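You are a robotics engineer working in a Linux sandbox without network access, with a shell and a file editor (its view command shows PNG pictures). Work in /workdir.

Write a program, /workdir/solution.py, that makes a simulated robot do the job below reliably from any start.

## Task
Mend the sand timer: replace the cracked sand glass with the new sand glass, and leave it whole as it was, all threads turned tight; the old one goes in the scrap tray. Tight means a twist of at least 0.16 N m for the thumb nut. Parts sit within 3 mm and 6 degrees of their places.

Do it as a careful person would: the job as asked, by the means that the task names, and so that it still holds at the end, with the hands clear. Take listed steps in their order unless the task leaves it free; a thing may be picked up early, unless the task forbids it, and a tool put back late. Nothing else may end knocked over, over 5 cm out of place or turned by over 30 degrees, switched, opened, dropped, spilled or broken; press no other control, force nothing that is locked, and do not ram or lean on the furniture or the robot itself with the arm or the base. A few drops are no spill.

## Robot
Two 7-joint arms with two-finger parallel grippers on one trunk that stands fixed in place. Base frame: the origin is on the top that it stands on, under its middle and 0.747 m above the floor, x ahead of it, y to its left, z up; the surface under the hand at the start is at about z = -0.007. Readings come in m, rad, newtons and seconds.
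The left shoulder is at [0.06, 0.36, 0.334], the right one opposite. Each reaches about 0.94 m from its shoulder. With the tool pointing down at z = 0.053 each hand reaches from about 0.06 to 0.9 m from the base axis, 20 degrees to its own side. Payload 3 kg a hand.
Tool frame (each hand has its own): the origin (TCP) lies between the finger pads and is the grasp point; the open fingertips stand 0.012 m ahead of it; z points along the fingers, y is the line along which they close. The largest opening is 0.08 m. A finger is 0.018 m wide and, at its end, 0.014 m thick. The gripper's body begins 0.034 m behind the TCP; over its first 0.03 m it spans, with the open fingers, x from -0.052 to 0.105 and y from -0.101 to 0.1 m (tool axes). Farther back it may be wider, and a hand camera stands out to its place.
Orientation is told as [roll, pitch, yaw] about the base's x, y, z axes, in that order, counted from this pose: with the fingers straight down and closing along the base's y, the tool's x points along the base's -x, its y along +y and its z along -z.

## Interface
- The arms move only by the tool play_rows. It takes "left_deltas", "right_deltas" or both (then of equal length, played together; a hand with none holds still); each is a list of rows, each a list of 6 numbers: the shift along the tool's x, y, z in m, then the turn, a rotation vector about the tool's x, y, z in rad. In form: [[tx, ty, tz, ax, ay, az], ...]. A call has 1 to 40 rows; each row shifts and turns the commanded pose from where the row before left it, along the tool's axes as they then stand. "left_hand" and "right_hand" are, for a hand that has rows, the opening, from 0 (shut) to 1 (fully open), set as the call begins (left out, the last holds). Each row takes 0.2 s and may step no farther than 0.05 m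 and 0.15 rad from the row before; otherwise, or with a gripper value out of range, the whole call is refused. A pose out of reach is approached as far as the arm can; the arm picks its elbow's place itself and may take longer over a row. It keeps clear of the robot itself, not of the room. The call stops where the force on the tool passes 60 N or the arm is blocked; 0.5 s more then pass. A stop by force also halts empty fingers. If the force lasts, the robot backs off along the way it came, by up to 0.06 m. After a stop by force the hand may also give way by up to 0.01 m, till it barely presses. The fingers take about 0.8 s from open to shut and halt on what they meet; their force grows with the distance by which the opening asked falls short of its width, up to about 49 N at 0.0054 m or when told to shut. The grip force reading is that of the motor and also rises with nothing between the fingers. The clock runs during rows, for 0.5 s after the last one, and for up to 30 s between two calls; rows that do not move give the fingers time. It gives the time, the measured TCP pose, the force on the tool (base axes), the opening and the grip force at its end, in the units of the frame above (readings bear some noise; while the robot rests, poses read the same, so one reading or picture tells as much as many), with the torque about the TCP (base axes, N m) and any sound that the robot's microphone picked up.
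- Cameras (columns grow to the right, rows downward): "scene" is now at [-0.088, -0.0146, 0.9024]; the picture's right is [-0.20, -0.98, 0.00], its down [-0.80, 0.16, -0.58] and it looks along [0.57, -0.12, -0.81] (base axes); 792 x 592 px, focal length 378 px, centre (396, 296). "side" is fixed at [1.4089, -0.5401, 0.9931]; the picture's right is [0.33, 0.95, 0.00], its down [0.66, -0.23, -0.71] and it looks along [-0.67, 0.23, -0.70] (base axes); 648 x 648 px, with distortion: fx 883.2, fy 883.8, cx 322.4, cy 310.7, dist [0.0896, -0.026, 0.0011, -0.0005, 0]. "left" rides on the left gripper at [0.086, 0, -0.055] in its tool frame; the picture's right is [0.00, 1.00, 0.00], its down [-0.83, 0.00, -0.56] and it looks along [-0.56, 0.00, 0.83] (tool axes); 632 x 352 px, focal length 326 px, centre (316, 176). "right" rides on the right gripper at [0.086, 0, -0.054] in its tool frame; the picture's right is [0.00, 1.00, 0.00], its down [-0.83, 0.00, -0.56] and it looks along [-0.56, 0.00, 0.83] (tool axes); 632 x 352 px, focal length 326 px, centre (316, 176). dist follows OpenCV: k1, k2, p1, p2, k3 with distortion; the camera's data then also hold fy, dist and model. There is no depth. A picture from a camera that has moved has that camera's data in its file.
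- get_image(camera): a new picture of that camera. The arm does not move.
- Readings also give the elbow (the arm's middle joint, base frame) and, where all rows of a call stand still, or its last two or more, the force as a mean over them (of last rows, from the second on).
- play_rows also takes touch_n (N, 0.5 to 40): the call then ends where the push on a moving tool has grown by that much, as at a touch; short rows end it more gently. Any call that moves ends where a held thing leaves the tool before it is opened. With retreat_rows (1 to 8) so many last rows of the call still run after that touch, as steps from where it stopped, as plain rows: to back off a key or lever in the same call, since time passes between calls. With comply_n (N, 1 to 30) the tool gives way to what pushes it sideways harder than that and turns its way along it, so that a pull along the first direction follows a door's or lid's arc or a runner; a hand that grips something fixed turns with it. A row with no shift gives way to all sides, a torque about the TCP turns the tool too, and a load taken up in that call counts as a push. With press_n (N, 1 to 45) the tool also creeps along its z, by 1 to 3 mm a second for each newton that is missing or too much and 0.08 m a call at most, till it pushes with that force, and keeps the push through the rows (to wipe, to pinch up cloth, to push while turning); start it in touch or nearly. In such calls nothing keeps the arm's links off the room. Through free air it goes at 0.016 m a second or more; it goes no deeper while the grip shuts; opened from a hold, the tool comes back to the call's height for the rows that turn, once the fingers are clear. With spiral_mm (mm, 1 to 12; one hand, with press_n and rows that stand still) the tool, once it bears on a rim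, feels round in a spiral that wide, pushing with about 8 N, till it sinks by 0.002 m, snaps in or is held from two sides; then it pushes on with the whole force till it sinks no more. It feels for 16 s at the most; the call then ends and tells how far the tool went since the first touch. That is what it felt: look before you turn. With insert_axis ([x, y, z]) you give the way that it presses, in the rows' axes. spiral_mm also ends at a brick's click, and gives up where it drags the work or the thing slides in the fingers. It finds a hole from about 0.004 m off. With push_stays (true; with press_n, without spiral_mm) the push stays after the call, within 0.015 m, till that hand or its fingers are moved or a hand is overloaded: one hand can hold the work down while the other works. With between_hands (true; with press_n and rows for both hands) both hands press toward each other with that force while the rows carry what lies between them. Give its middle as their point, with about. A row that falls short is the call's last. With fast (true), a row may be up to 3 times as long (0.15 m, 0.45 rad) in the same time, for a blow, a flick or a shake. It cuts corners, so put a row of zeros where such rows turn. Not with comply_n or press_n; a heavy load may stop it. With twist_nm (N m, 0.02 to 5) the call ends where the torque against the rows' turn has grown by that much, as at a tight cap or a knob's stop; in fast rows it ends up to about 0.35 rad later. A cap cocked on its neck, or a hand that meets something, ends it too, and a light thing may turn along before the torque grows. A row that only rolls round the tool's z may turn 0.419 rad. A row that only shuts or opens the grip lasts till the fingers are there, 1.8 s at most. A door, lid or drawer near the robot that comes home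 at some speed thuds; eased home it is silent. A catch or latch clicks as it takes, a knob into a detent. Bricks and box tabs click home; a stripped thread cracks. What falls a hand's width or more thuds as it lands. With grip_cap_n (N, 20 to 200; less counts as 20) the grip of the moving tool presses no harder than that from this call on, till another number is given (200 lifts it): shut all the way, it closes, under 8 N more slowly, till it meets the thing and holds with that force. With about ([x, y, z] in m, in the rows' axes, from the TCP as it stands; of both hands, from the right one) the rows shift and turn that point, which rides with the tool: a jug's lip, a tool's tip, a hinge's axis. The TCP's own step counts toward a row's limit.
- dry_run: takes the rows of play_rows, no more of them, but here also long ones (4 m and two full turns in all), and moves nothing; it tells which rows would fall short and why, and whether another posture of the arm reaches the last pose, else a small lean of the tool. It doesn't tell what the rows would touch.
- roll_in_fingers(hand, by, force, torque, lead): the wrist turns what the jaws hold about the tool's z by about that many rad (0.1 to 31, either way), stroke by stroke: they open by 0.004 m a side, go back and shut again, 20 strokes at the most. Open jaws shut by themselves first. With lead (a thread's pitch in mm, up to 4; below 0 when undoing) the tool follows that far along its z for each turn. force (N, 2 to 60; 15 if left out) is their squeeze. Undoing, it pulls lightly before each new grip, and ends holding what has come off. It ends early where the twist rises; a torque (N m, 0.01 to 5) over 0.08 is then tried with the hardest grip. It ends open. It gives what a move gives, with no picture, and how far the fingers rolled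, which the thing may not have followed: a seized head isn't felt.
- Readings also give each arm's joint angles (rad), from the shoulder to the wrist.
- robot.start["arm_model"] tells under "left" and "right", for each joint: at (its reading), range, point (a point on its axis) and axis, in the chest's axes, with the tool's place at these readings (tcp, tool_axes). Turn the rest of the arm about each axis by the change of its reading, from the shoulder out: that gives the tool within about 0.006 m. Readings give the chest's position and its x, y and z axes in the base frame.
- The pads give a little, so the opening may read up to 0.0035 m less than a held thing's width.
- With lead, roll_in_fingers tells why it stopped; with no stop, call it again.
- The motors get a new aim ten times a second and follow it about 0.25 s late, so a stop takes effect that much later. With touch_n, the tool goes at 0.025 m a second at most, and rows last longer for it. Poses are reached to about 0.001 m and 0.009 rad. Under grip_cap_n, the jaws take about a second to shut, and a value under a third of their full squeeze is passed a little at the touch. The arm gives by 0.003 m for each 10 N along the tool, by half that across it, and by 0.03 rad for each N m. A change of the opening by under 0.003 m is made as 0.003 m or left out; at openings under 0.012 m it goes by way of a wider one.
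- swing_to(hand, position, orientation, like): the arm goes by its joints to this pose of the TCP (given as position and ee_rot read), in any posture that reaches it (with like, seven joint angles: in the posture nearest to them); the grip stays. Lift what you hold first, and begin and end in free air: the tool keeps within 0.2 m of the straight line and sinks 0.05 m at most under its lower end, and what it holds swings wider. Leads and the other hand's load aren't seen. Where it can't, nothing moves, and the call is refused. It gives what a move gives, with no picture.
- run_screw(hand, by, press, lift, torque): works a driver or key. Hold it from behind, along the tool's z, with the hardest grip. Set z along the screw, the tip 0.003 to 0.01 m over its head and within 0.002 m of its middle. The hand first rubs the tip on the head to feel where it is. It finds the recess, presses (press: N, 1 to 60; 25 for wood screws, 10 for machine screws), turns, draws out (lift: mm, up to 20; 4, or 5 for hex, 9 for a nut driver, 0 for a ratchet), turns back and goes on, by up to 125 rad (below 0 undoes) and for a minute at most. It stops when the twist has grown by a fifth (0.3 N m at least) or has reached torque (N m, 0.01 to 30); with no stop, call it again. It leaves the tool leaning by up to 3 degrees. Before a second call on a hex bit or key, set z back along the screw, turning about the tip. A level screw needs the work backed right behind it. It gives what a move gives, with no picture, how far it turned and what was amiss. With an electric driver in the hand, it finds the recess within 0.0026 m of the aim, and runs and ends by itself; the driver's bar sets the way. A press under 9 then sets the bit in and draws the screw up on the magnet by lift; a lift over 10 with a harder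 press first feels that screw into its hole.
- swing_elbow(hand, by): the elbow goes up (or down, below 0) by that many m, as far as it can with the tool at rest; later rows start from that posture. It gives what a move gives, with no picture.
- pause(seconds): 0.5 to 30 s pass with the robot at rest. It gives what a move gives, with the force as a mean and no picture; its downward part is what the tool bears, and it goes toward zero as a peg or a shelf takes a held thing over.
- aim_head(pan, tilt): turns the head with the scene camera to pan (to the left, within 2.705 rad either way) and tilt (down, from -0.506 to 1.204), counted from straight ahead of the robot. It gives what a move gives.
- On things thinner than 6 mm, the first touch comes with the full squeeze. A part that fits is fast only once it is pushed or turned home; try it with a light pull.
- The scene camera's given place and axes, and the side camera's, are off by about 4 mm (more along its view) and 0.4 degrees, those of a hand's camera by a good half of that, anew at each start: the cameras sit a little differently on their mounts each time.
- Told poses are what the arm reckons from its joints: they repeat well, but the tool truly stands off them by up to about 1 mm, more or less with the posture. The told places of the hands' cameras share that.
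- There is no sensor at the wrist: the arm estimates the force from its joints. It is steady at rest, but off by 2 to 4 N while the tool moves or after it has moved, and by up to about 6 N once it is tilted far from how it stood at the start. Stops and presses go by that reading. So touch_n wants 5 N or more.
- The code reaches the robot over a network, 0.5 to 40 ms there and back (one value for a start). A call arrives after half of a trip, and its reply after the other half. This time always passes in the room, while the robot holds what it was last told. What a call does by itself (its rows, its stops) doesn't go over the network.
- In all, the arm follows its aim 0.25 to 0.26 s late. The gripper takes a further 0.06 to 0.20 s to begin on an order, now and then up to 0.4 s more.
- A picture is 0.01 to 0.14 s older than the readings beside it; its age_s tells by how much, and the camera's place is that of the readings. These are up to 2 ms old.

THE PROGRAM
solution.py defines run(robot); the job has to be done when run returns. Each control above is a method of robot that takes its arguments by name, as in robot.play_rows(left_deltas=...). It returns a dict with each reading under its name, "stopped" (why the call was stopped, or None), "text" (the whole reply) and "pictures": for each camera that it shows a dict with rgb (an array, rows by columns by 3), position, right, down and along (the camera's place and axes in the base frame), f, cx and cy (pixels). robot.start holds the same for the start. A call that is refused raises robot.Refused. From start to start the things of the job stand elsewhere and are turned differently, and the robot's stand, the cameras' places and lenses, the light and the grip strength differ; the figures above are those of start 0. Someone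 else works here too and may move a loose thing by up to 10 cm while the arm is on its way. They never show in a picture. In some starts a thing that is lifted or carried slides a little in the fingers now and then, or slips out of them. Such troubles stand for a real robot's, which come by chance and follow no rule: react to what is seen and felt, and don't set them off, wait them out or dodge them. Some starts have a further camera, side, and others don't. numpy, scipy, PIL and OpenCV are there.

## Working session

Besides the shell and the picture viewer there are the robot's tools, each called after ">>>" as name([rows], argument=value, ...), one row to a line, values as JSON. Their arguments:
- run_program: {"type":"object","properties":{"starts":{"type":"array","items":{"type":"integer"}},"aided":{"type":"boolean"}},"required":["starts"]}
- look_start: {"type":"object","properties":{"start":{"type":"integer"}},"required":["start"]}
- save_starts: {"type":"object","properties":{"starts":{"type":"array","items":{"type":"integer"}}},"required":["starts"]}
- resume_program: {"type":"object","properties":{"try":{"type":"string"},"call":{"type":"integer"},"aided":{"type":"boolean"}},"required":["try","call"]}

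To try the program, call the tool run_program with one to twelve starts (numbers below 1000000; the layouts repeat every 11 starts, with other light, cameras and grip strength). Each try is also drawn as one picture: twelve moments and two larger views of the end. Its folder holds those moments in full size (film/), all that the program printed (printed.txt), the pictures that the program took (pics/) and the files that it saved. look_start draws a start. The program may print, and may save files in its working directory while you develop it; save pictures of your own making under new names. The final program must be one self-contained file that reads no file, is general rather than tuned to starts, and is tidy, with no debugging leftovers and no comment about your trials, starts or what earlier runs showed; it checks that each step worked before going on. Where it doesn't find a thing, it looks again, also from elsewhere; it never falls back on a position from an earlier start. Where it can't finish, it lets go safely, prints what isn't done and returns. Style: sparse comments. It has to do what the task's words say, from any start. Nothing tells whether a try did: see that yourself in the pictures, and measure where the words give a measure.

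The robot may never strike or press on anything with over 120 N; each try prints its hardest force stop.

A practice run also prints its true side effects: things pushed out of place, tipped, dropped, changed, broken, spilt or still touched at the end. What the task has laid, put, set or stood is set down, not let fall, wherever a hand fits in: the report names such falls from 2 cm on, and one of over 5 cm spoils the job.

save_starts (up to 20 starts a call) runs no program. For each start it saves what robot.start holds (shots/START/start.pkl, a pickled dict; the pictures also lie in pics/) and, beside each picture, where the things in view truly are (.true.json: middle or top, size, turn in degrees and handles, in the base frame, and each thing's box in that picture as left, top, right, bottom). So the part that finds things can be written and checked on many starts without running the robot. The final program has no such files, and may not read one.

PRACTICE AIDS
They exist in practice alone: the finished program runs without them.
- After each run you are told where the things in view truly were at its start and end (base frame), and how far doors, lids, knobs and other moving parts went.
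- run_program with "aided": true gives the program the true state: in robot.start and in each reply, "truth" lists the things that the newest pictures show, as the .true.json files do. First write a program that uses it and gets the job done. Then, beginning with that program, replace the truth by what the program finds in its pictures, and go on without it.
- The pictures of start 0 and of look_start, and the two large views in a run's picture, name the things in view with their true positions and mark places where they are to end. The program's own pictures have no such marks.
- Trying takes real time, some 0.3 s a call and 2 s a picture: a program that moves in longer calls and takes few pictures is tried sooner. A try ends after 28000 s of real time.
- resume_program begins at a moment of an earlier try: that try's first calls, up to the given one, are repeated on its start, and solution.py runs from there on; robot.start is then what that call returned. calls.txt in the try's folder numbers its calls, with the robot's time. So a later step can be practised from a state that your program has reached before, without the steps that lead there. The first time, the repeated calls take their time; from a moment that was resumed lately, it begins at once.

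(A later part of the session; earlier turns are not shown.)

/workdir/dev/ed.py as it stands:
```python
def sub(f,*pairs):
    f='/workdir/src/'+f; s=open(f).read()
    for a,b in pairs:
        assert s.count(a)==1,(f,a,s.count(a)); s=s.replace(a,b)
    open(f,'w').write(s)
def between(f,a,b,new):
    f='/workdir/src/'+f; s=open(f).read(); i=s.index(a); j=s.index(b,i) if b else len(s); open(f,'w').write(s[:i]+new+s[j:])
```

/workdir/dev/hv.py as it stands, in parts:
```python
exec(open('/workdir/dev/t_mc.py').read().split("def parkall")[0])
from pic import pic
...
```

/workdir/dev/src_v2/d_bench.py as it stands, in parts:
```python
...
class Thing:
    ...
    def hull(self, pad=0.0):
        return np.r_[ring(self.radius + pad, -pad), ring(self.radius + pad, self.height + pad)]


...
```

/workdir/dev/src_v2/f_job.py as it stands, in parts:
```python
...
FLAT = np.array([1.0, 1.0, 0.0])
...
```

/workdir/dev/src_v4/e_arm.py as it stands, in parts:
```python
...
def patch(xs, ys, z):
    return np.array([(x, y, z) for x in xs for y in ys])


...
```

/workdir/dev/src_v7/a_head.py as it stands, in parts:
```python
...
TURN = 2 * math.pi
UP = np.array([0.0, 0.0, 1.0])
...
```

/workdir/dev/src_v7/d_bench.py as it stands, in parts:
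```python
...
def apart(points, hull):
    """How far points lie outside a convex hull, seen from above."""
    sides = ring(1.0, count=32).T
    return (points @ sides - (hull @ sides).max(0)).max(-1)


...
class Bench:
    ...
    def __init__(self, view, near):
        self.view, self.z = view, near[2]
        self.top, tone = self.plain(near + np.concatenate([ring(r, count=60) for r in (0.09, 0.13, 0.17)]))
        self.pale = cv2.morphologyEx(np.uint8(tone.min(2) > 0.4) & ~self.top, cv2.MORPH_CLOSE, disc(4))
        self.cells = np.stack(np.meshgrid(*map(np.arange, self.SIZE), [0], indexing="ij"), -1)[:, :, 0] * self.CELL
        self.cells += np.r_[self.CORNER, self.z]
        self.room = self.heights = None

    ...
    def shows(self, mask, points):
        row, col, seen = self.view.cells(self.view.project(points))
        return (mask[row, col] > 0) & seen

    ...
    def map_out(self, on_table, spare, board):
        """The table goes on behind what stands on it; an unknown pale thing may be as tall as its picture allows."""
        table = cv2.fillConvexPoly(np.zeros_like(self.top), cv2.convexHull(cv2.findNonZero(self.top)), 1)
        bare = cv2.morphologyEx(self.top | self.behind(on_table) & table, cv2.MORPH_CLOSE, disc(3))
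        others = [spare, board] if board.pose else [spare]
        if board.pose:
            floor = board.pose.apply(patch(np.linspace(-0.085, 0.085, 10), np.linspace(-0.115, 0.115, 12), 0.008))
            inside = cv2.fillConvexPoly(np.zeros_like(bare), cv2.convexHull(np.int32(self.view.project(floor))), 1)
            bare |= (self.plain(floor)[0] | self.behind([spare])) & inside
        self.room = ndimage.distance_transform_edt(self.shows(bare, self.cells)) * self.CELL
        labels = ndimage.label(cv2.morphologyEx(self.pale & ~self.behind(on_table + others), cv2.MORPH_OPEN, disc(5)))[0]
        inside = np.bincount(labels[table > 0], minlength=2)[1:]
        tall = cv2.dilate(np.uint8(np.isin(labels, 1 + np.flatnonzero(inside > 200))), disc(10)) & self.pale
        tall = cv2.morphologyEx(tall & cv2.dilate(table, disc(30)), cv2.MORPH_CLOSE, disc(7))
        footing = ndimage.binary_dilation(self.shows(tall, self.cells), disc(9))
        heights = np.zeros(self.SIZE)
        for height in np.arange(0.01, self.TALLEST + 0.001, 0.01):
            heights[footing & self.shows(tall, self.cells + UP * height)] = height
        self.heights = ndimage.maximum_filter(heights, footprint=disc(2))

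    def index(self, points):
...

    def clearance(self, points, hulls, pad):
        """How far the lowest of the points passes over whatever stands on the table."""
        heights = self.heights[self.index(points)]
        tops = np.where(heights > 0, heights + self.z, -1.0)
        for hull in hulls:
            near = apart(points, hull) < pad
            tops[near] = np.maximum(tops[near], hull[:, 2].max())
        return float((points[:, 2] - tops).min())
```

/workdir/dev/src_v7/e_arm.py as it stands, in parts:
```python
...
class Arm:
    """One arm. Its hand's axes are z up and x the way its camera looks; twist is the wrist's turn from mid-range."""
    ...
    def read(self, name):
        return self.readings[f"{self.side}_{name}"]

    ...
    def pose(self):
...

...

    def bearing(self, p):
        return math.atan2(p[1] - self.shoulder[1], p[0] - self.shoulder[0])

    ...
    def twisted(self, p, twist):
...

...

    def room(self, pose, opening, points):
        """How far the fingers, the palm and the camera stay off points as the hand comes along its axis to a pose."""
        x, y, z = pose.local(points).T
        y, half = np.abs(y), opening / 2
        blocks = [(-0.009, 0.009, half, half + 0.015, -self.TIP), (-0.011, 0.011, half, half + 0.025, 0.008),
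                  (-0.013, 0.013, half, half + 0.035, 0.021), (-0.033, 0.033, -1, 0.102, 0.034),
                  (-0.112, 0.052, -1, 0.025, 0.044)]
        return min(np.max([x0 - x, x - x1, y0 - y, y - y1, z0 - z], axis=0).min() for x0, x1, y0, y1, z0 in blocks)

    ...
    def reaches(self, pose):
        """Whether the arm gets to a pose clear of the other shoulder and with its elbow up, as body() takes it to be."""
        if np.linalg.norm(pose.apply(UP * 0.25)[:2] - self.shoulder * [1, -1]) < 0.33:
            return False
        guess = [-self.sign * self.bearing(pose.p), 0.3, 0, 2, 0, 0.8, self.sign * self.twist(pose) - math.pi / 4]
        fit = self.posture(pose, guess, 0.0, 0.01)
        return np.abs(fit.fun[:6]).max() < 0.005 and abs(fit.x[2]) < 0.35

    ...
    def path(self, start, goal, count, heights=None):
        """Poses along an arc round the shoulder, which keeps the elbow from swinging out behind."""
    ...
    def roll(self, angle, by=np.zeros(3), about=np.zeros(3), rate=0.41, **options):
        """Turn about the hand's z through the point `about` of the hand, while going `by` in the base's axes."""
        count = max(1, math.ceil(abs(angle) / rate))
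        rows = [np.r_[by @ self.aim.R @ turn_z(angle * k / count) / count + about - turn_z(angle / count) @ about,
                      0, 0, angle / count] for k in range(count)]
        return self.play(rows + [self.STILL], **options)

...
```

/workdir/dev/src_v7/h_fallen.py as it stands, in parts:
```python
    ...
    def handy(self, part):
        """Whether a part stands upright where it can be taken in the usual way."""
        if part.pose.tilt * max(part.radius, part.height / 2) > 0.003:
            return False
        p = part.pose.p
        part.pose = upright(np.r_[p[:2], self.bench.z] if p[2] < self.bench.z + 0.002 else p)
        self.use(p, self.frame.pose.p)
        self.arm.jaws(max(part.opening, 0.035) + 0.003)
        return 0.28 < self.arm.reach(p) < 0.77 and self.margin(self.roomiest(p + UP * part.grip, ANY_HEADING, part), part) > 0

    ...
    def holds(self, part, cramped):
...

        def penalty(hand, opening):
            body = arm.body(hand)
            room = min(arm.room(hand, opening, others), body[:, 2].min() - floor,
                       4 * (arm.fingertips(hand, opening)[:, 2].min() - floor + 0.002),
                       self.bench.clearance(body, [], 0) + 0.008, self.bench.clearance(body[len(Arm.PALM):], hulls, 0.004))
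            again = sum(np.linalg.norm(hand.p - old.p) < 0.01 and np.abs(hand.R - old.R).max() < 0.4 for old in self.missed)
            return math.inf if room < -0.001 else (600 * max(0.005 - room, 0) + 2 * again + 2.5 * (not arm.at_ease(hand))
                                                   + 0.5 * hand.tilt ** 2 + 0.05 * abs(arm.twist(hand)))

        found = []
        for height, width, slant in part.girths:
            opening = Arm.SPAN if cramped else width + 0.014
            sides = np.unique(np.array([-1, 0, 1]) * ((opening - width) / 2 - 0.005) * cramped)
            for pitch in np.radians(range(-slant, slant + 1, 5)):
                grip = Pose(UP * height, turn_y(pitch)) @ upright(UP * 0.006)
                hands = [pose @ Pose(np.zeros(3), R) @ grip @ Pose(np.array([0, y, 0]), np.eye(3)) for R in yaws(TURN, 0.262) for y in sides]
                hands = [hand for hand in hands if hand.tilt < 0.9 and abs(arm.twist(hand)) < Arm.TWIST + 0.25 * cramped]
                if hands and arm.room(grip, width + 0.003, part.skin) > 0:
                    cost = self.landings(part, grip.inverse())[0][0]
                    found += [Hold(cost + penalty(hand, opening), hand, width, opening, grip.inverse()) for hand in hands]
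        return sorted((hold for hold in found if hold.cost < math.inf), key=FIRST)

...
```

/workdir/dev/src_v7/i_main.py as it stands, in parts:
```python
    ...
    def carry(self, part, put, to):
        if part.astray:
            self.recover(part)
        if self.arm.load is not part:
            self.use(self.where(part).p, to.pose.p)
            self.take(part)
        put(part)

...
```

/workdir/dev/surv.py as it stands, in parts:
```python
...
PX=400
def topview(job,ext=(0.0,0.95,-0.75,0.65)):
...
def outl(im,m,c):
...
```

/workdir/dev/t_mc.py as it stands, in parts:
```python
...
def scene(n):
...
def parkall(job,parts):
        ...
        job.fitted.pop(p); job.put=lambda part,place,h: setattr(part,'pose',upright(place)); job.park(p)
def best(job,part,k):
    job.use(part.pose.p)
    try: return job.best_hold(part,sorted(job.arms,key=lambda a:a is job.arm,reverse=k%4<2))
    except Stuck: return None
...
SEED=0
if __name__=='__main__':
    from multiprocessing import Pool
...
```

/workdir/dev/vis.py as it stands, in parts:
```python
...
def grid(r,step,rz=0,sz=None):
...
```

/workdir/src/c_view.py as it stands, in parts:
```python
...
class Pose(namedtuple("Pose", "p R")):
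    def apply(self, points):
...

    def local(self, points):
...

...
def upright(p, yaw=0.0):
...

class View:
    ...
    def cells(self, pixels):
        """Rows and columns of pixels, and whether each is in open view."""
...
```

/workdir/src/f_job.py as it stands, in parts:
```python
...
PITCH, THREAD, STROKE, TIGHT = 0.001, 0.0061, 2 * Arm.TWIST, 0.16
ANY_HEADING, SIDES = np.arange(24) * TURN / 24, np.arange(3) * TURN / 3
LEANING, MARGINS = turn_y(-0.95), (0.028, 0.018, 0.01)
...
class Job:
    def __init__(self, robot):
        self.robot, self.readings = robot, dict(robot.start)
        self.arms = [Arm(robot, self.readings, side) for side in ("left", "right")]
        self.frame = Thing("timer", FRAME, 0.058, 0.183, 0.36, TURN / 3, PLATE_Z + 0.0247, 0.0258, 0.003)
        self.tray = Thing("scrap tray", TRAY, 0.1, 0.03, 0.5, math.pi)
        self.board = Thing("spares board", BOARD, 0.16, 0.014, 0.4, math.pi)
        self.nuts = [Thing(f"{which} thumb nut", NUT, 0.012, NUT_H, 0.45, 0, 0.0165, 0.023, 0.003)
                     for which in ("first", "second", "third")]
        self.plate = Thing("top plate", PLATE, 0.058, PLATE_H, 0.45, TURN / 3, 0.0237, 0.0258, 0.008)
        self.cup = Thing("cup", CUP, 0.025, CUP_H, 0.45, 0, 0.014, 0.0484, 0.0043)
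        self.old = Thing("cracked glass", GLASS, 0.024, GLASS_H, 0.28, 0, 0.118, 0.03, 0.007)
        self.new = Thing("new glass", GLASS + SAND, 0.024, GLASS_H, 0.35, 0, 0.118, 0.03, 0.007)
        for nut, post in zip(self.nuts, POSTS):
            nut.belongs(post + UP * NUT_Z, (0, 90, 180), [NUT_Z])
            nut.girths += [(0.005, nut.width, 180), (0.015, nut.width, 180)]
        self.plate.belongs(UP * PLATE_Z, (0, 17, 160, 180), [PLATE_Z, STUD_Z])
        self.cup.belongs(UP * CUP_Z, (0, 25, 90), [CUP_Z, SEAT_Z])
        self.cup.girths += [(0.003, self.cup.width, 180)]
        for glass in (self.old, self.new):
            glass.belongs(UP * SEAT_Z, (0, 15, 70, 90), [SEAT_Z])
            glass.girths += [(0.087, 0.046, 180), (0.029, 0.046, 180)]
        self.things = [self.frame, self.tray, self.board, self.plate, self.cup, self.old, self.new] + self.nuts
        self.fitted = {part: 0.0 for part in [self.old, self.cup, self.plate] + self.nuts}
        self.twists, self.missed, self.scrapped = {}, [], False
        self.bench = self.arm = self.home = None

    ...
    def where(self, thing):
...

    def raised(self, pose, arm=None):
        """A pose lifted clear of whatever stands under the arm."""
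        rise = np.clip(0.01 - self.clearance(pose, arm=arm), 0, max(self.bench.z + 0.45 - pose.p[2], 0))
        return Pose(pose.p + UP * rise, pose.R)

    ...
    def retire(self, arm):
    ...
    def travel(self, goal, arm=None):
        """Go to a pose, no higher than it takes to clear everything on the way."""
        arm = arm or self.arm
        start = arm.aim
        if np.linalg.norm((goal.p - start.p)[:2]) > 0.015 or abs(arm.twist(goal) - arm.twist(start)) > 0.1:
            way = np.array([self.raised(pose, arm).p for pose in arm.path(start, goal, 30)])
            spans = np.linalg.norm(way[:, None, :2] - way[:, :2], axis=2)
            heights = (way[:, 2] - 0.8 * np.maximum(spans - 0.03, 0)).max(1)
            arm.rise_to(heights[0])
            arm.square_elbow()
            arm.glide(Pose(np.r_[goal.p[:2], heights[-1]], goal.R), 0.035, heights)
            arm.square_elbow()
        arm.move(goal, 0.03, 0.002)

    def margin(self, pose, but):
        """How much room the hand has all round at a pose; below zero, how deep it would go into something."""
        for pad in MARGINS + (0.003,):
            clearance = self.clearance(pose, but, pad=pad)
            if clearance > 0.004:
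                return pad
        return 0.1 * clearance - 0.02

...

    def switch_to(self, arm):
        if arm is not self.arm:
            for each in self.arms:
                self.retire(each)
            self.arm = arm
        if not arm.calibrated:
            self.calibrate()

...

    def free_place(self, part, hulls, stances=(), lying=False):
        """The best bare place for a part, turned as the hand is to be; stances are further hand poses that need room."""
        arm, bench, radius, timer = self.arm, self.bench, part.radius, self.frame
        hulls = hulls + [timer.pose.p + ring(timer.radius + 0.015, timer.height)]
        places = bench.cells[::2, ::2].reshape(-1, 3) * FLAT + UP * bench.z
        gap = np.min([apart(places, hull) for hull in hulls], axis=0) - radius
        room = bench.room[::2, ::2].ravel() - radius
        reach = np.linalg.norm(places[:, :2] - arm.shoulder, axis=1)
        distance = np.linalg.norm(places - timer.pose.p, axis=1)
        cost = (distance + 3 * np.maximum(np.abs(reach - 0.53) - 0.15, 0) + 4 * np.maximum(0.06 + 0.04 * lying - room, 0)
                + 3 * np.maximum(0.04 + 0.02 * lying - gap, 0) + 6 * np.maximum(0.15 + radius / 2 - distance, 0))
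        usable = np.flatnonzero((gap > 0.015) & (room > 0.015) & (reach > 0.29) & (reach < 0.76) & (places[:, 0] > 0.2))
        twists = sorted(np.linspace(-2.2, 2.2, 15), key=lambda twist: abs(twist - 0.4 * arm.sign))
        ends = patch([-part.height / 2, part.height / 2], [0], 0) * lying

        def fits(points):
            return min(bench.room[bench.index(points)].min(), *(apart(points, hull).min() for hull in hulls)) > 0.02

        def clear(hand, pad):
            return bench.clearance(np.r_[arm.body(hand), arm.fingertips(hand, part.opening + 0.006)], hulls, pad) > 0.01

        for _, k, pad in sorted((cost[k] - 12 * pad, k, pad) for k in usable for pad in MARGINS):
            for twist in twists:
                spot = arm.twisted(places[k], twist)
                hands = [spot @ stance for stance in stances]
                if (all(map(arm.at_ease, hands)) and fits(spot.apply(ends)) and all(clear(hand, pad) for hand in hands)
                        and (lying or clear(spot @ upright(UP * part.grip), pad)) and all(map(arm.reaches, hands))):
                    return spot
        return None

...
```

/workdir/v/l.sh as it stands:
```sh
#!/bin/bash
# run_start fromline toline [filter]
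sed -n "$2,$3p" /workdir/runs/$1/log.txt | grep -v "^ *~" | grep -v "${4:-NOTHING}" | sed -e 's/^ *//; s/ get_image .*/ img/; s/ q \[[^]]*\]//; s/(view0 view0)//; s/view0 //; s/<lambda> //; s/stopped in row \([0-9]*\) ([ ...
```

View /tmp/m.png

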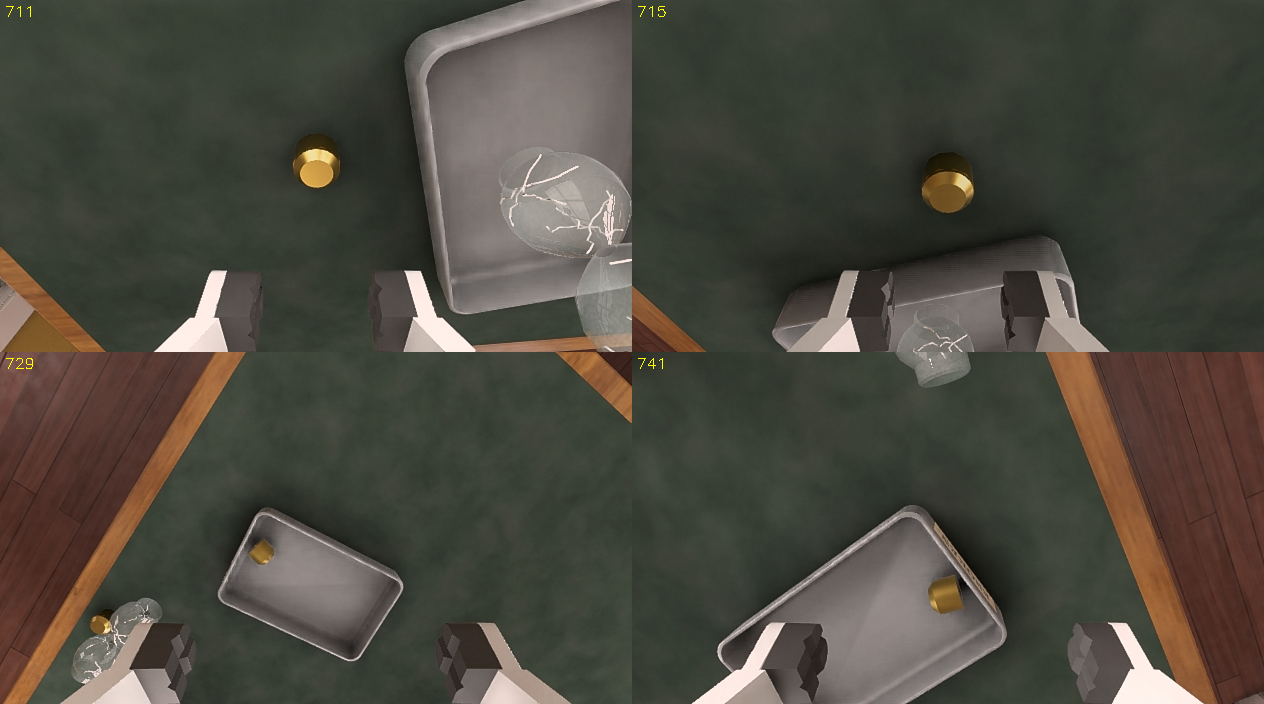

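```bash
cd /workdir && grep -n "Mishap\|free_place" runs/048_start33/log.txt | sed 's/thumb nut/n/; s/  */ /g' | cut -c1-130 | head -18; n=$(grep -n "Mishap: the right arm doesn" runs/048_start33/log.txt | head -1 | cut -d: -f1); sed -n "$((n-22)),$((n+8))p" runs/048_start33/log.txt | grep -v "~" | sed 's/ F \[[^]]*\] Tz[^ ]* H \[[^]]*\]//; s/  */ /g' | cut -c1-250
```

```text
564: = free_place top plate () [520.0,-40.0,-6.7]y61.8
565: = free_place cup () [720.0,-220.0,-6.7]y39.0
566: = free_place first n () [420.0,-100.0,-6.7]y80.8
829: = free_place top plate () [520.0,-40.0,-6.7]y61.8
830: = free_place cup () [740.0,-240.0,-6.7]y37.0
831: = free_place second n () [700.0,-160.0,-6.7]y80.4
1090: = free_place top plate () [500.0,-40.0,-6.7]y45.0
1091: = free_place cup () [740.0,-240.0,-6.7]y37.0
1092: = free_place third n () [220.0,220.0,-6.7]y119.6
1154: = free_place top plate () [500.0,-40.0,-6.7]y45.0
1214: = free_place cup () [740.0,-240.0,-6.7]y37.0
1503:Mishap: the top plate slipped out of the fingers
1587:Mishap: the top plate can't be gripped
2151:Mishap: the right arm doesn't reach [0.22 0.22 0.25]
2162:Mishap: the right arm doesn't reach [0.23 0.21 0.29]
2173:Mishap: the right arm doesn't reach [0.23 0.21 0.3 ]
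2184:Mishap: the right arm doesn't reach [0.23 0.21 0.3 ]
2195:Mishap: the right arm doesn't reach [0.23 0.21 0.3 ]
 . 997 t1493 r 1 [0.0,0.0,0.0] 0.00 _hand=0.3625 > p [502.4,-245.7,169.1] [0.1,0.0,164.6] q [0.11,0.01,0.14] o29.1 g0
 . 998 get_image right timer[517,-288,78]y140 new s[517,-287,81]y-43 top p[517,-287,157]y139 thumb[220,221,3]y49 thumb[561,-296,164]y145 thumb[502,-246,164]y145 crack[728,-397,55]y165
 = offset view998 second thumb nut [502.4,-245.7,154.4]y0.0 -> [0.5,0.0,0.0] 
 . 999 t1494 r 3 [0.0,0.0,-1.8] -0.52 > p [502.6,-245.3,170.2] [0.1,0.1,-165.4] q [0.11,0.01,0.14] o29.1 g0
 . 1000 get_image right timer[517,-288,78]y140 new s[517,-287,81]y-43 top p[517,-287,157]y139 thumb[220,221,3]y49 thumb[561,-296,164]y145 thumb[502,-246,164]y145 crack[728,-397,55]y165
 = follow second thumb nut (view998 view1000) -> -0.008171 s0.61 rise 0.13 nut [502.2,-245.4,154.4]y-10.3 ERR[0.3,0.2,0.6]y-0.3 t0
 = nut_rise second thumb nut (view998 view1000) -> -6.264e-05 
 . 1001 t1497 r 4 [0.0,0.0,-45.0] 0.00 > p [502.7,-245.6,215.5] [0.1,0.1,-165.5] q [0.11,-0.09,0.14] o29.1 g0
> screw_on third thumb nut
 > take third thumb nut
 . 1002 t1498 r 1 [0.0,0.0,0.0] 0.00 _hand=0.4375 > p [502.7,-245.6,215.4] [0.1,0.1,-165.5] q [0.11,-0.09,0.14] o35.1 g0
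 . 1003 t1499 r 2 [0.0,0.0,-1.4] 0.00 > p [502.5,-245.6,217.3] [0.1,0.1,-165.5] q [0.11,-0.10,0.14] o35.1 g0
 . 1004 t1504 r 21 [-260.6,48.3,-32.0] 2.87 > p [232.9,212.1,249.3] [0.0,0.1,34.2] q [0.81,0.27,0.49] o35.1 g0
 . 1005 t1504 r 2 [7.0,12.9,0.0] 0.00 > p [233.0,212.0,249.1] [0.0,0.1,34.3] q [0.81,0.27,0.49] o35.1 g0
Mishap: the right arm doesn't reach [0.22 0.22 0.25]
. 1006 t1505 r 1 [0.0,0.0,0.0] 0.00 > p [233.0,212.0,249.1] [0.0,0.1,34.3] q [0.81,0.27,0.49] o35.1 g0
. 1007 t1506 r 7 [-0.0,-0.0,-45.0] 0.00 > p [232.8,211.8,250.4] [0.0,0.1,34.3] q [0.81,0.26,0.49] o35.1 g0
> screw_on third thumb nut
 > take third thumb nut
 . 1008 t1506 r 1 [0.0,0.0,0.0] 0.00 _hand=0.4375 > p [232.8,211.8,250.3] [0.0,0.1,34.3] q [0.81,0.26,0.49] o35.1 g0
```

```bash
cd /workdir && cat > dev/t_lay.py <<'EOF'
exec(open('/workdir/dev/t_mc.py').read().split("def best")[0])
def one(n):
    job=scene(n); im,P,px=topview(job,(0.1,0.95,-0.8,0.75))
    outl(im,job.bench.room[job.bench.index(P)].T>0.005,(0,255,0)); outl(im,job.bench.heights[job.bench.index(P)].T>0.02,(0,0,255))
    parts=job.nuts+[job.plate,job.cup]; parkall(job,parts)
    for k,p in enumerate(parts):
        cv2.circle(im,px(p.pose.p),int(p.radius*PX),(0,255,255),1); cv2.putText(im,str(k+1),px(p.pose.p),0,0.4,(255,255,255))
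    for a in job.arms:
        for r in (0.29,0.76): cv2.circle(im,px(a.shoulder),int(r*PX),(255,128,0) if a is job.arm else (128,128,128),1)
    cv2.circle(im,px(job.frame.pose.p),int(.058*PX),(255,0,255),1); cv2.circle(im,px(job.new.pose.p),int(.024*PX),(255,0,255),1)
    cv2.putText(im,str(n),(5,20),0,0.7,(255,255,255),2); return im
if __name__=='__main__':
    from multiprocessing import Pool
    with Pool(2) as P: ims=P.map(one,list(map(int,sys.argv[1:])))
    if len(ims)%2: ims.append(ims[0]*0)
    cv2.imwrite('/tmp/m.png',np.vstack([np.hstack(ims[i:i+2]) for i in range(0,len(ims),2)]))
EOF
export OMP_NUM_THREADS=1 OPENBLAS_NUM_THREADS=1; time python dev/t_lay.py 0 1 5 8 3 7
```

```text
real	0m31.603s
user	0m55.877s
sys	0m0.191s
```

View /tmp/m.png

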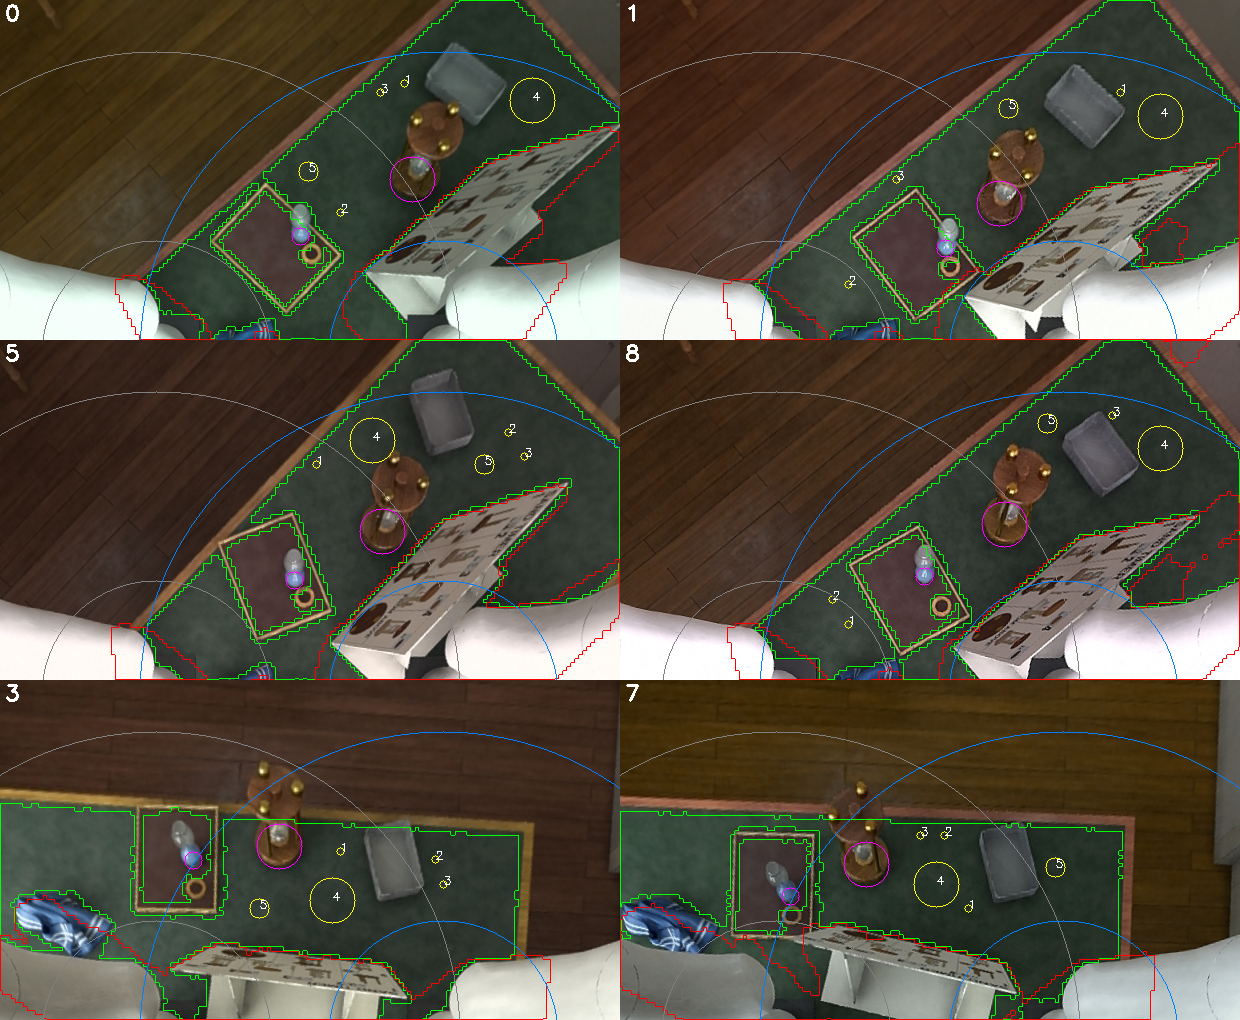

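```bash
cd /workdir && n=$(grep -n "Mishap" runs/048_start41/log.txt | head -1 | cut -d: -f1); W=170 v/l.sh 048_start41 $((n-14)) $((n+3)); grep "look_round\|locate" runs/048_start41/log.txt | cut -c1-120; ls runs/048_start41/*.pkl; cd v; python pic.py 048_start41 2 $(grep "= look_round" ../runs/048_start41/log.txt | head -1 | grep -o "view[0-9]*" | sed 's/view//')
```

```text
. 587 swing_to right [0.02,-0.04,0.29,2.50,0.02,0.68,0.54]
. 588 swing_to right [0.02,-0.04,0.29,2.50,0.02,0.68,0.54]
. 589 img
= pinpoint timer station -> (view579 view589) [500.7,-215.5,-9.7]y-13.6 ERR[0.7,-0.5,0.6]y0.4 t0
590 [500.1,-215.5,158.3] [0.1,-0.1,-13.6] F [-0.4,3.1,0.0] Tz0.05 H [0.3,0.3,0.4] o43.4 g0
591 [500.6,-215.3,138.3] [0.1,-0.1,-13.6] F [0.9,3.3,-1.6] Tz0.20 H [0.2,0.5,0.3] o43.4 g0
= lower [500.7,-215.5,138.3]y-13.6 -> 5.551e-17 
592 _hand=0 [500.6,-215.4,138.2] [0.1,-0.1,-13.6] F [0.8,3.2,-1.7] Tz0.21 H [0.1,0.3,0.6] o29.9 g33
= grasp cracked glass -> True 
593 [500.4,-215.8,162.4] [0.1,-0.1,-13.6] F [1.0,3.1,-0.7] Tz-0.01 H [0.3,0.4,0.4] o0.0 g24 stopped in row 9 (right hand): the held thing left the tool; the commanded pos
Mishap: the cracked glass slipped out of the fingers
594 [500.4,-215.8,162.3] [0.1,-0.1,-13.6] F [0.9,3.3,-0.6] Tz-0.01 H [0.2,0.3,0.3] o0.0 g24
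595 _hand=0.0875 [500.4,-215.8,162.3] [0.1,-0.1,-13.6] F [0.9,3.1,-0.7] Tz-0.01 H [0.1,0.4,0.3] o6.0 g0
 > locate cracked glass 0.2
  > look_round [500.6,-215.6,-9.7] 0.26
  = look_round [500.6,-215.6,-9.7] 0.26 -> (view601 view603 view605 view607) 
  > look_round [305.3,-187.4,-8.6] 0.1588
  = look_round [305.3,-187.4,-8.6] 0.1588 -> (view611 view615 view618 view621) 
 = locate cracked glass 0.2 -> [332.5,-237.6,13.6]y122.3t89.5 
runs/048_start41/case0607.pkl
runs/048_start41/case0621.pkl
```

View /tmp/m.png

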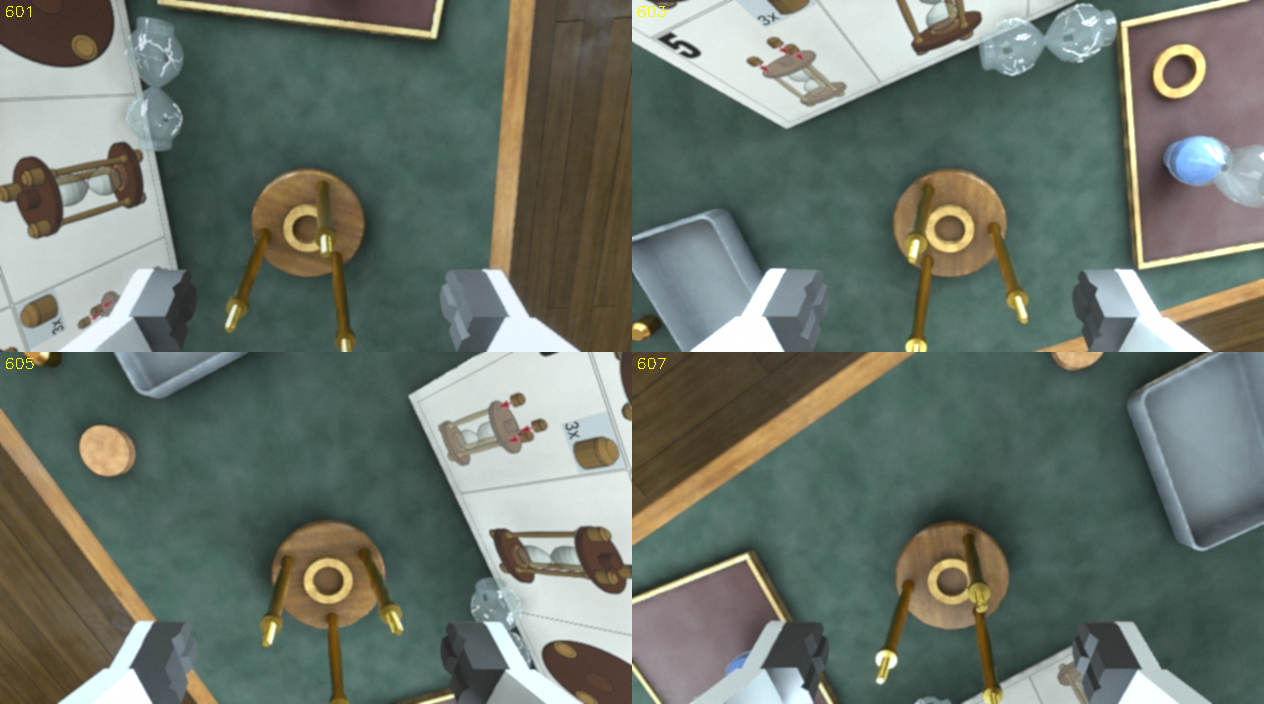

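```bash
cd /workdir && for s in 36 39 42; do echo "## $s"; grep "free_place" runs/048_start$s/log.txt | sed 's/ *= free_place//; s/thumb nut//' | tr '\n' ';' | cut -c1-700; echo; n=$(grep -n "Mishap" runs/048_start$s/log.txt | head -1 | cut -d: -f1); W=130 v/l.sh 048_start$s $((n-22)) $n | grep -v "^[0-9]\|swing"; done; sed -i 's/0\[234\]\*/048*/' /tmp/jump.py; python /tmp/jump.py | cut -c1-200; W=150 v/l.sh 048_start33 1494 1503;  W=150 v/l.sh 048_start33 1570 1587
```

```text
## 36
 top plate () [400.0,-40.0,-3.6]y70.3; cup () [400.0,120.0,-3.6]y-8.4; first  () [540.0,-100.0,-3.6]y109.5; top plate () [400.0,-60.0,-3.6]y68.4; cup () [400.0,120.0,-3.6]y-8.4; second  () [500.0,-340.0,-3.6]y65.6; top plate () [420.0,-60.0,-3.6]y66.8; cup () [400.0,80.0,-3.6]y7.3; third  () [440.0,-360.0,-3.6]y27.0; top plate () [420.0,-60.0,-3.6]y66.8; cup () [400.0,80.0,-3.6]y7.3; first  ([1.0,-0.0,16.4]y0.0t10.0) [400.0,0.0,-3.6]y-1.6;

= lower [560.4,53.6,166.5]y-70.8 -> 0.004529 
> let_go
. 723 img
= offset view723 top plate [560.5,53.6,147.9]y-71.1 (0 0.012) -> [0.0,0.5,0.0] 
= set_down [559.8,53.8,147.4]y-71.0 0.021 -> True 
> screw_on first thumb nut
> take first thumb nut
Mishap: the first nstands too close to something
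## 39
 top plate () [440.0,-420.0,-8.9]y18.0; cup () [340.0,-200.0,-8.9]y56.7; first  () [560.0,120.0,-8.9]y70.8; top plate () [440.0,-420.0,-8.9]y18.0; cup () [340.0,-200.0,-8.9]y56.7; second  () [500.0,-500.0,-8.9]y-44.7; top plate () [440.0,-400.0,-8.9]y21.0; cup () [340.0,-200.0,-8.9]y56.7; third  () [420.0,-500.0,-8.9]y59.8; top plate () [440.0,-400.0,-8.9]y21.0; cup () [340.0,-200.0,-8.9]y56.7; cup ([1.6,-0.0,14.2]y0.0t15.0) [420.0,120.0,-8.9]y-78.7;

= lower [425.7,-61.2,133.9]y-12.1t0.5 -> 0.005072 
> let_go
. 634 img
= offset view634 new glass [426.4,-61.1,22.2]y32.8 (0 0.012) -> [-0.5,0.0,0.0] 
= set_down [425.7,-61.1,21.1]y32.9 0.01 -> True 
> take cup
Mishap: the cup stands too close to something
## 42
 top plate () [440.0,-400.0,-9.9]y21.0; cup () [560.0,-420.0,-9.9]y20.1; first  () [540.0,180.0,-9.9]y75.4; top plate () [440.0,-400.0,-9.9]y21.0; cup () [560.0,-420.0,-9.9]y20.1; second  () [400.0,-300.0,-9.9]y19.0; top plate () [460.0,-400.0,-9.9]y21.3; cup () [580.0,-400.0,-9.9]y-31.4; third  () [380.0,-460.0,-9.9]y45.7; top plate () [460.0,-400.0,-9.9]y21.3; cup () [580.0,-400.0,-9.9]y-31.4; second  ([-1.6,-0.0,20.8]y0.0t15.0) [420.0,100.0,-9.9]y-62.8;

. 867 img
= offset view867 first n[491.3,-57.1,151.3]y0.0 -> [1.0,0.0,0.0] 
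. 869 img
= follow first n(view867 view869) -> -1.555 s0.68 rise 0.17 nut [491.7,-57.1,151.3]y-129.4 ERR[-0.7,-0.3,-0.6]y0.6 t0
= nut_rise first n(view867 view869) -> 0.0007626 
> screw_on second thumb nut
> take second thumb nut
Mishap: the second nstands too close to something
= lower [500.6,-39.9,17.0]y45.8 -> 0.0003 
699 _hand=0 [500.5,-39.6,17.4] [0.0,0.1,45.9] F [-1.0,-1.5,-0.2] Tz-0.03 H [-0.2,-0.6,1.2] o24.8 g44
= grasp top plate -> True 
700 [501.1,-39.9,41.3] [0.0,0.1,45.9] F [-0.7,0.4,-4.7] Tz-0.06 H [-0.3,-0.6,1.3] o24.8 g44
701 [500.4,-39.6,61.3] [0.0,0.1,45.9] F [-0.7,-0.7,-3.4] Tz-0.12 H [-0.3,-0.4,1.2] o0.0 g34 stopped in row 3 (right hand): the held thing left the too
Mishap: the top plate slipped out of the fingers
= recognise view733 top plate 0.008 -> True s0.79 [502.7,-42.0,-6.7]y46.0
734 [502.7,-41.5,76.8] [-0.1,0.0,90.0] F [0.1,1.5,-1.4] Tz-0.02 H [-0.4,-0.9,1.2] o42.0 g0
735 [502.8,-41.9,76.7] [0.1,-0.3,45.8] F [0.1,-0.3,-0.9] Tz-0.09 H [-0.5,-1.0,1.4] o42.0 g0
. 736 img
= pinpoint top plate station -> (view733 view736) [502.5,-42.1,-6.7]y46.0 ERR[0.5,-0.1,0.3]y0.0 t0
737 [502.4,-42.2,37.0] [0.1,-0.2,45.9] F [-0.3,0.9,-0.4] Tz0.00 H [-0.5,-0.9,1.5] o42.0 g0
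738 [502.6,-42.2,17.2] [0.1,-0.2,45.9] F [0.6,0.9,0.1] Tz0.04 H [-0.4,-0.9,1.3] o42.0 g0
= lower [502.5,-42.1,17.0]y46.0 -> 0.0002 
739 _hand=0 [502.6,-42.2,17.2] [0.1,-0.3,45.9] F [0.6,1.0,0.3] Tz0.04 H [-0.6,-0.9,1.6] o0.0 g34
740 _hand=0.5225 [502.6,-42.2,17.1] [0.1,-0.2,45.9] F [0.6,0.9,0.2] Tz0.04 H [-0.5,-1.0,1.5] o41.9 g0
= grasp top plate -> False 
Mishap: the top plate can't be gripped
```

```bash
cd /workdir && cp -r src dev/src_v8 && cat > /tmp/e.py <<'EOF'
exec(open('/workdir/dev/ed.py').read())
sub('d_bench.py',
('self.room = self.heights = None','self.room = self.edge = self.heights = None'),
('''        self.room = ndimage.distance_transform_edt(self.shows(bare, self.cells)) * self.CELL
''','''        self.room, self.edge = (ndimage.distance_transform_edt(self.shows(mask, self.cells)) * self.CELL
                                for mask in (bare, table))
'''),
('''        """How far the lowest of the points passes over whatever stands on the table."""''',
'''        """How far the lowest of the points passes over whatever stands on the table; low things get half the pad."""'''),
('near = apart(points, hull) < pad\n','near = apart(points, hull) < (pad if np.ptp(hull[:, 2]) > 0.04 else pad / 2)\n'))
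sub('e_arm.py',
('''    def bearing(self, p):''','''    def crowded(self, p):
        """Whether the wrist, over these places, comes too near to the other arm's shoulder."""
        return np.linalg.norm(p[..., :2] - self.shoulder * [1, -1], axis=-1) < 0.33

    def bearing(self, p):'''),
('''        if np.linalg.norm(pose.apply(UP * 0.25)[:2] - self.shoulder * [1, -1]) < 0.33:
''','''        if self.crowded(pose.apply(UP * 0.25)):
'''),
('''    def room(self, pose, opening, points):
        """How far the fingers, the palm and the camera stay off points as the hand comes along its axis to a pose."""
        x, y, z = pose.local(points).T
        y, half = np.abs(y), opening / 2
        blocks = [(-0.009, 0.009, half, half + 0.015, -self.TIP),''','''    def room(self, pose, opening, width, points):
        """How far the hand stays off points as it comes along its axis to a pose and then shuts to a width."""
        x, y, z = pose.local(points).T
        y, half = np.abs(y), opening / 2
        blocks = [(-0.009, 0.009, width / 2, half + 0.015, -self.TIP),'''),
('''        count = max(1, math.ceil(abs(angle) / rate))
''','''        count = max(1, math.ceil(abs(angle) / rate), math.ceil(np.linalg.norm(by) / 0.008))
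'''))
sub('f_job.py',
('''    def raised(self, pose, arm=None):
        """A pose lifted clear of whatever stands under the arm."""
        rise = np.clip(0.01 - self''','''    def raised(self, pose, arm=None, gap=0.01):
        """A pose lifted clear of whatever stands under the arm."""
        rise = np.clip(gap - self'''),
('''        """Go to a pose, no higher than it takes to clear everything on the way."""
        arm = arm or self.arm
        start = arm.aim
        if np.linalg.norm((goal.p - start.p)[:2]) > 0.015 or abs(arm.twist(goal) - arm.twist(start)) > 0.1:
            way = np.array([self.raised(pose, arm).p for pose in arm.path(start, goal, 30)])
''','''        """Go to a pose, just high enough to clear everything on the way even if the load slides down a little."""
        arm = arm or self.arm
        distance = np.linalg.norm((goal.p - arm.aim.p)[:2])
        if distance > 0.015 or abs(arm.twist(goal) - arm.twist(arm.aim)) > 0.1:
            gap = 0.03 if arm.load and distance > 0.05 else 0.01
            way = np.array([self.raised(pose, arm, gap).p for pose in arm.path(arm.aim, goal, 30)])
'''))
between('f_job.py','    def margin(self','    def switch_to','''    def margin(self, pose, but, arm=None):
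        """How much room the hand has all round at a pose; below zero, how deep it would go into something."""
        for pad in MARGINS + (0.003,):
            clearance = self.clearance(pose, but, arm, pad)
            if clearance > 0.004:
                return pad
        return 0.1 * clearance - 0.02

    def roomiest(self, p, headings, but, others=()):
        """The hand's pose at p with the most room and the least twist; the other headings serve if none has room."""
        def merit(heading):
            twist = self.arm.twist(upright(p, heading))
            return (self.margin(upright(p, heading), but) - 0.002 * abs(twist - self.arm.sign * 0.4)
                    + 0.02 * (heading in headings) - (abs(twist) > Arm.TWIST + 0.05))

        return upright(p, max([*headings, *others], key=merit))

    def use(self, *places, part=None):
        """Work with the arm that reaches these places best and has room to take the part."""
        def strain(arm):
            reaches, room = np.array([arm.reach(p) for p in places]), 0.0
            if part and part not in self.fitted:
                room = max(self.margin(arm.twisted(part.pose.apply(UP * part.grip), t), part, arm) for t in ANY_TWIST)
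            return (np.abs(reaches - 0.5).max() + 2 * (reaches.max() > 0.77) + 2 * arm.crowded(np.array(places)).any()
                    - 15 * room - 0.12 * (arm is self.arm))

        best, idle = sorted(self.arms, key=strain)
        self.retire(idle)
        self.switch_to(best)

''')
between('f_job.py','    def free_place(self','        ends = patch(','''    def free_place(self, part, hulls, stances=(), lying=False):
        """The best bare place for a part, turned as the hand is to be; stances are further hand poses that need room."""
        arm, bench, radius, timer = self.arm, self.bench, part.radius, self.frame
        hulls = hulls + [timer.pose.p + (timer.hull - UP * 0.005) * [1.25, 1.25, 1.03]]
        places = bench.cells.reshape(-1, 3) * FLAT + UP * bench.z
        reach = np.linalg.norm(places[:, :2] - arm.shoulder, axis=1)
        places = places[(bench.room.ravel() > radius + 0.012) & (reach > 0.29) & (reach < 0.76) & ~arm.crowded(places)][::2]
        gap = np.min([apart(places, hull) for hull in hulls], axis=0) - radius
        room, edge = (grid[bench.index(places)] for grid in (bench.room, bench.edge))
        reach, distance = (np.linalg.norm(places[:, :2] - p[:2], axis=1) for p in (arm.shoulder, timer.pose.p))
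        ways = np.linspace(timer.pose.p, places, 12)
        beyond = np.any([apart(ways, t.pose.apply(t.hull)) < -0.01 for t in (self.tray, self.board) if t.pose], axis=(0, 1))
        wants = [0.15 - np.abs(reach - 0.53), edge - 0.1, room - radius - 0.03 - 0.06 * lying, gap - 0.025 - 0.035 * lying,
                 2 * (distance - 0.15 - radius / 2)]
        cost = distance + 0.25 * beyond - 3 * np.minimum(wants, 0).sum(0)
        usable = np.flatnonzero((gap > 0.015) & (places[:, 0] > 0.2))
        twists = sorted(ANY_TWIST, key=lambda twist: abs(twist - 0.4 * arm.sign))
''')
sub('f_job.py',
('ANY_HEADING, SIDES = np.arange(24) * TURN / 24, np.arange(3) * TURN / 3','ANY_HEADING, ANY_TWIST, SIDES = np.arange(36) * TURN / 36, np.linspace(-2.2, 2.2, 23), np.arange(3) * TURN / 3'),
('(cost[k] - 12 * pad, k, pad)','(cost[k] - 6 * pad, k, pad)'),
('hulls + [timer.pose.p + (timer.hull - UP * 0.005) * [1.25, 1.25, 1.03]]','hulls + [timer.pose.p + timer.hull * [1.25, 1.25, 1]]'))
sub('i_main.py',
('self.use(self.where(part).p, to.pose.p)','self.use(self.where(part).p, to.pose.p, part=part)'))
sub('h_fallen.py',
('self.use(p, self.frame.pose.p)','self.use(p, self.frame.pose.p, part=part)'),
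('arm.room(hand, opening, others)','arm.room(hand, opening, width, others)'),
('def penalty(hand, opening):','def penalty(hand, opening, width):'),
('penalty(hand, opening), hand','penalty(hand, opening, width), hand'),
('arm.room(grip, width + 0.003, part.skin)','arm.room(grip, width + 0.003, width + 0.003, part.skin)'))
EOF
python /tmp/e.py; export OMP_NUM_THREADS=1 OPENBLAS_NUM_THREADS=1; time python dev/t_lay.py 0 1 5 8 3 7
```

```text
real	1m57.526s
user	3m30.562s
sys	0m0.214s
```

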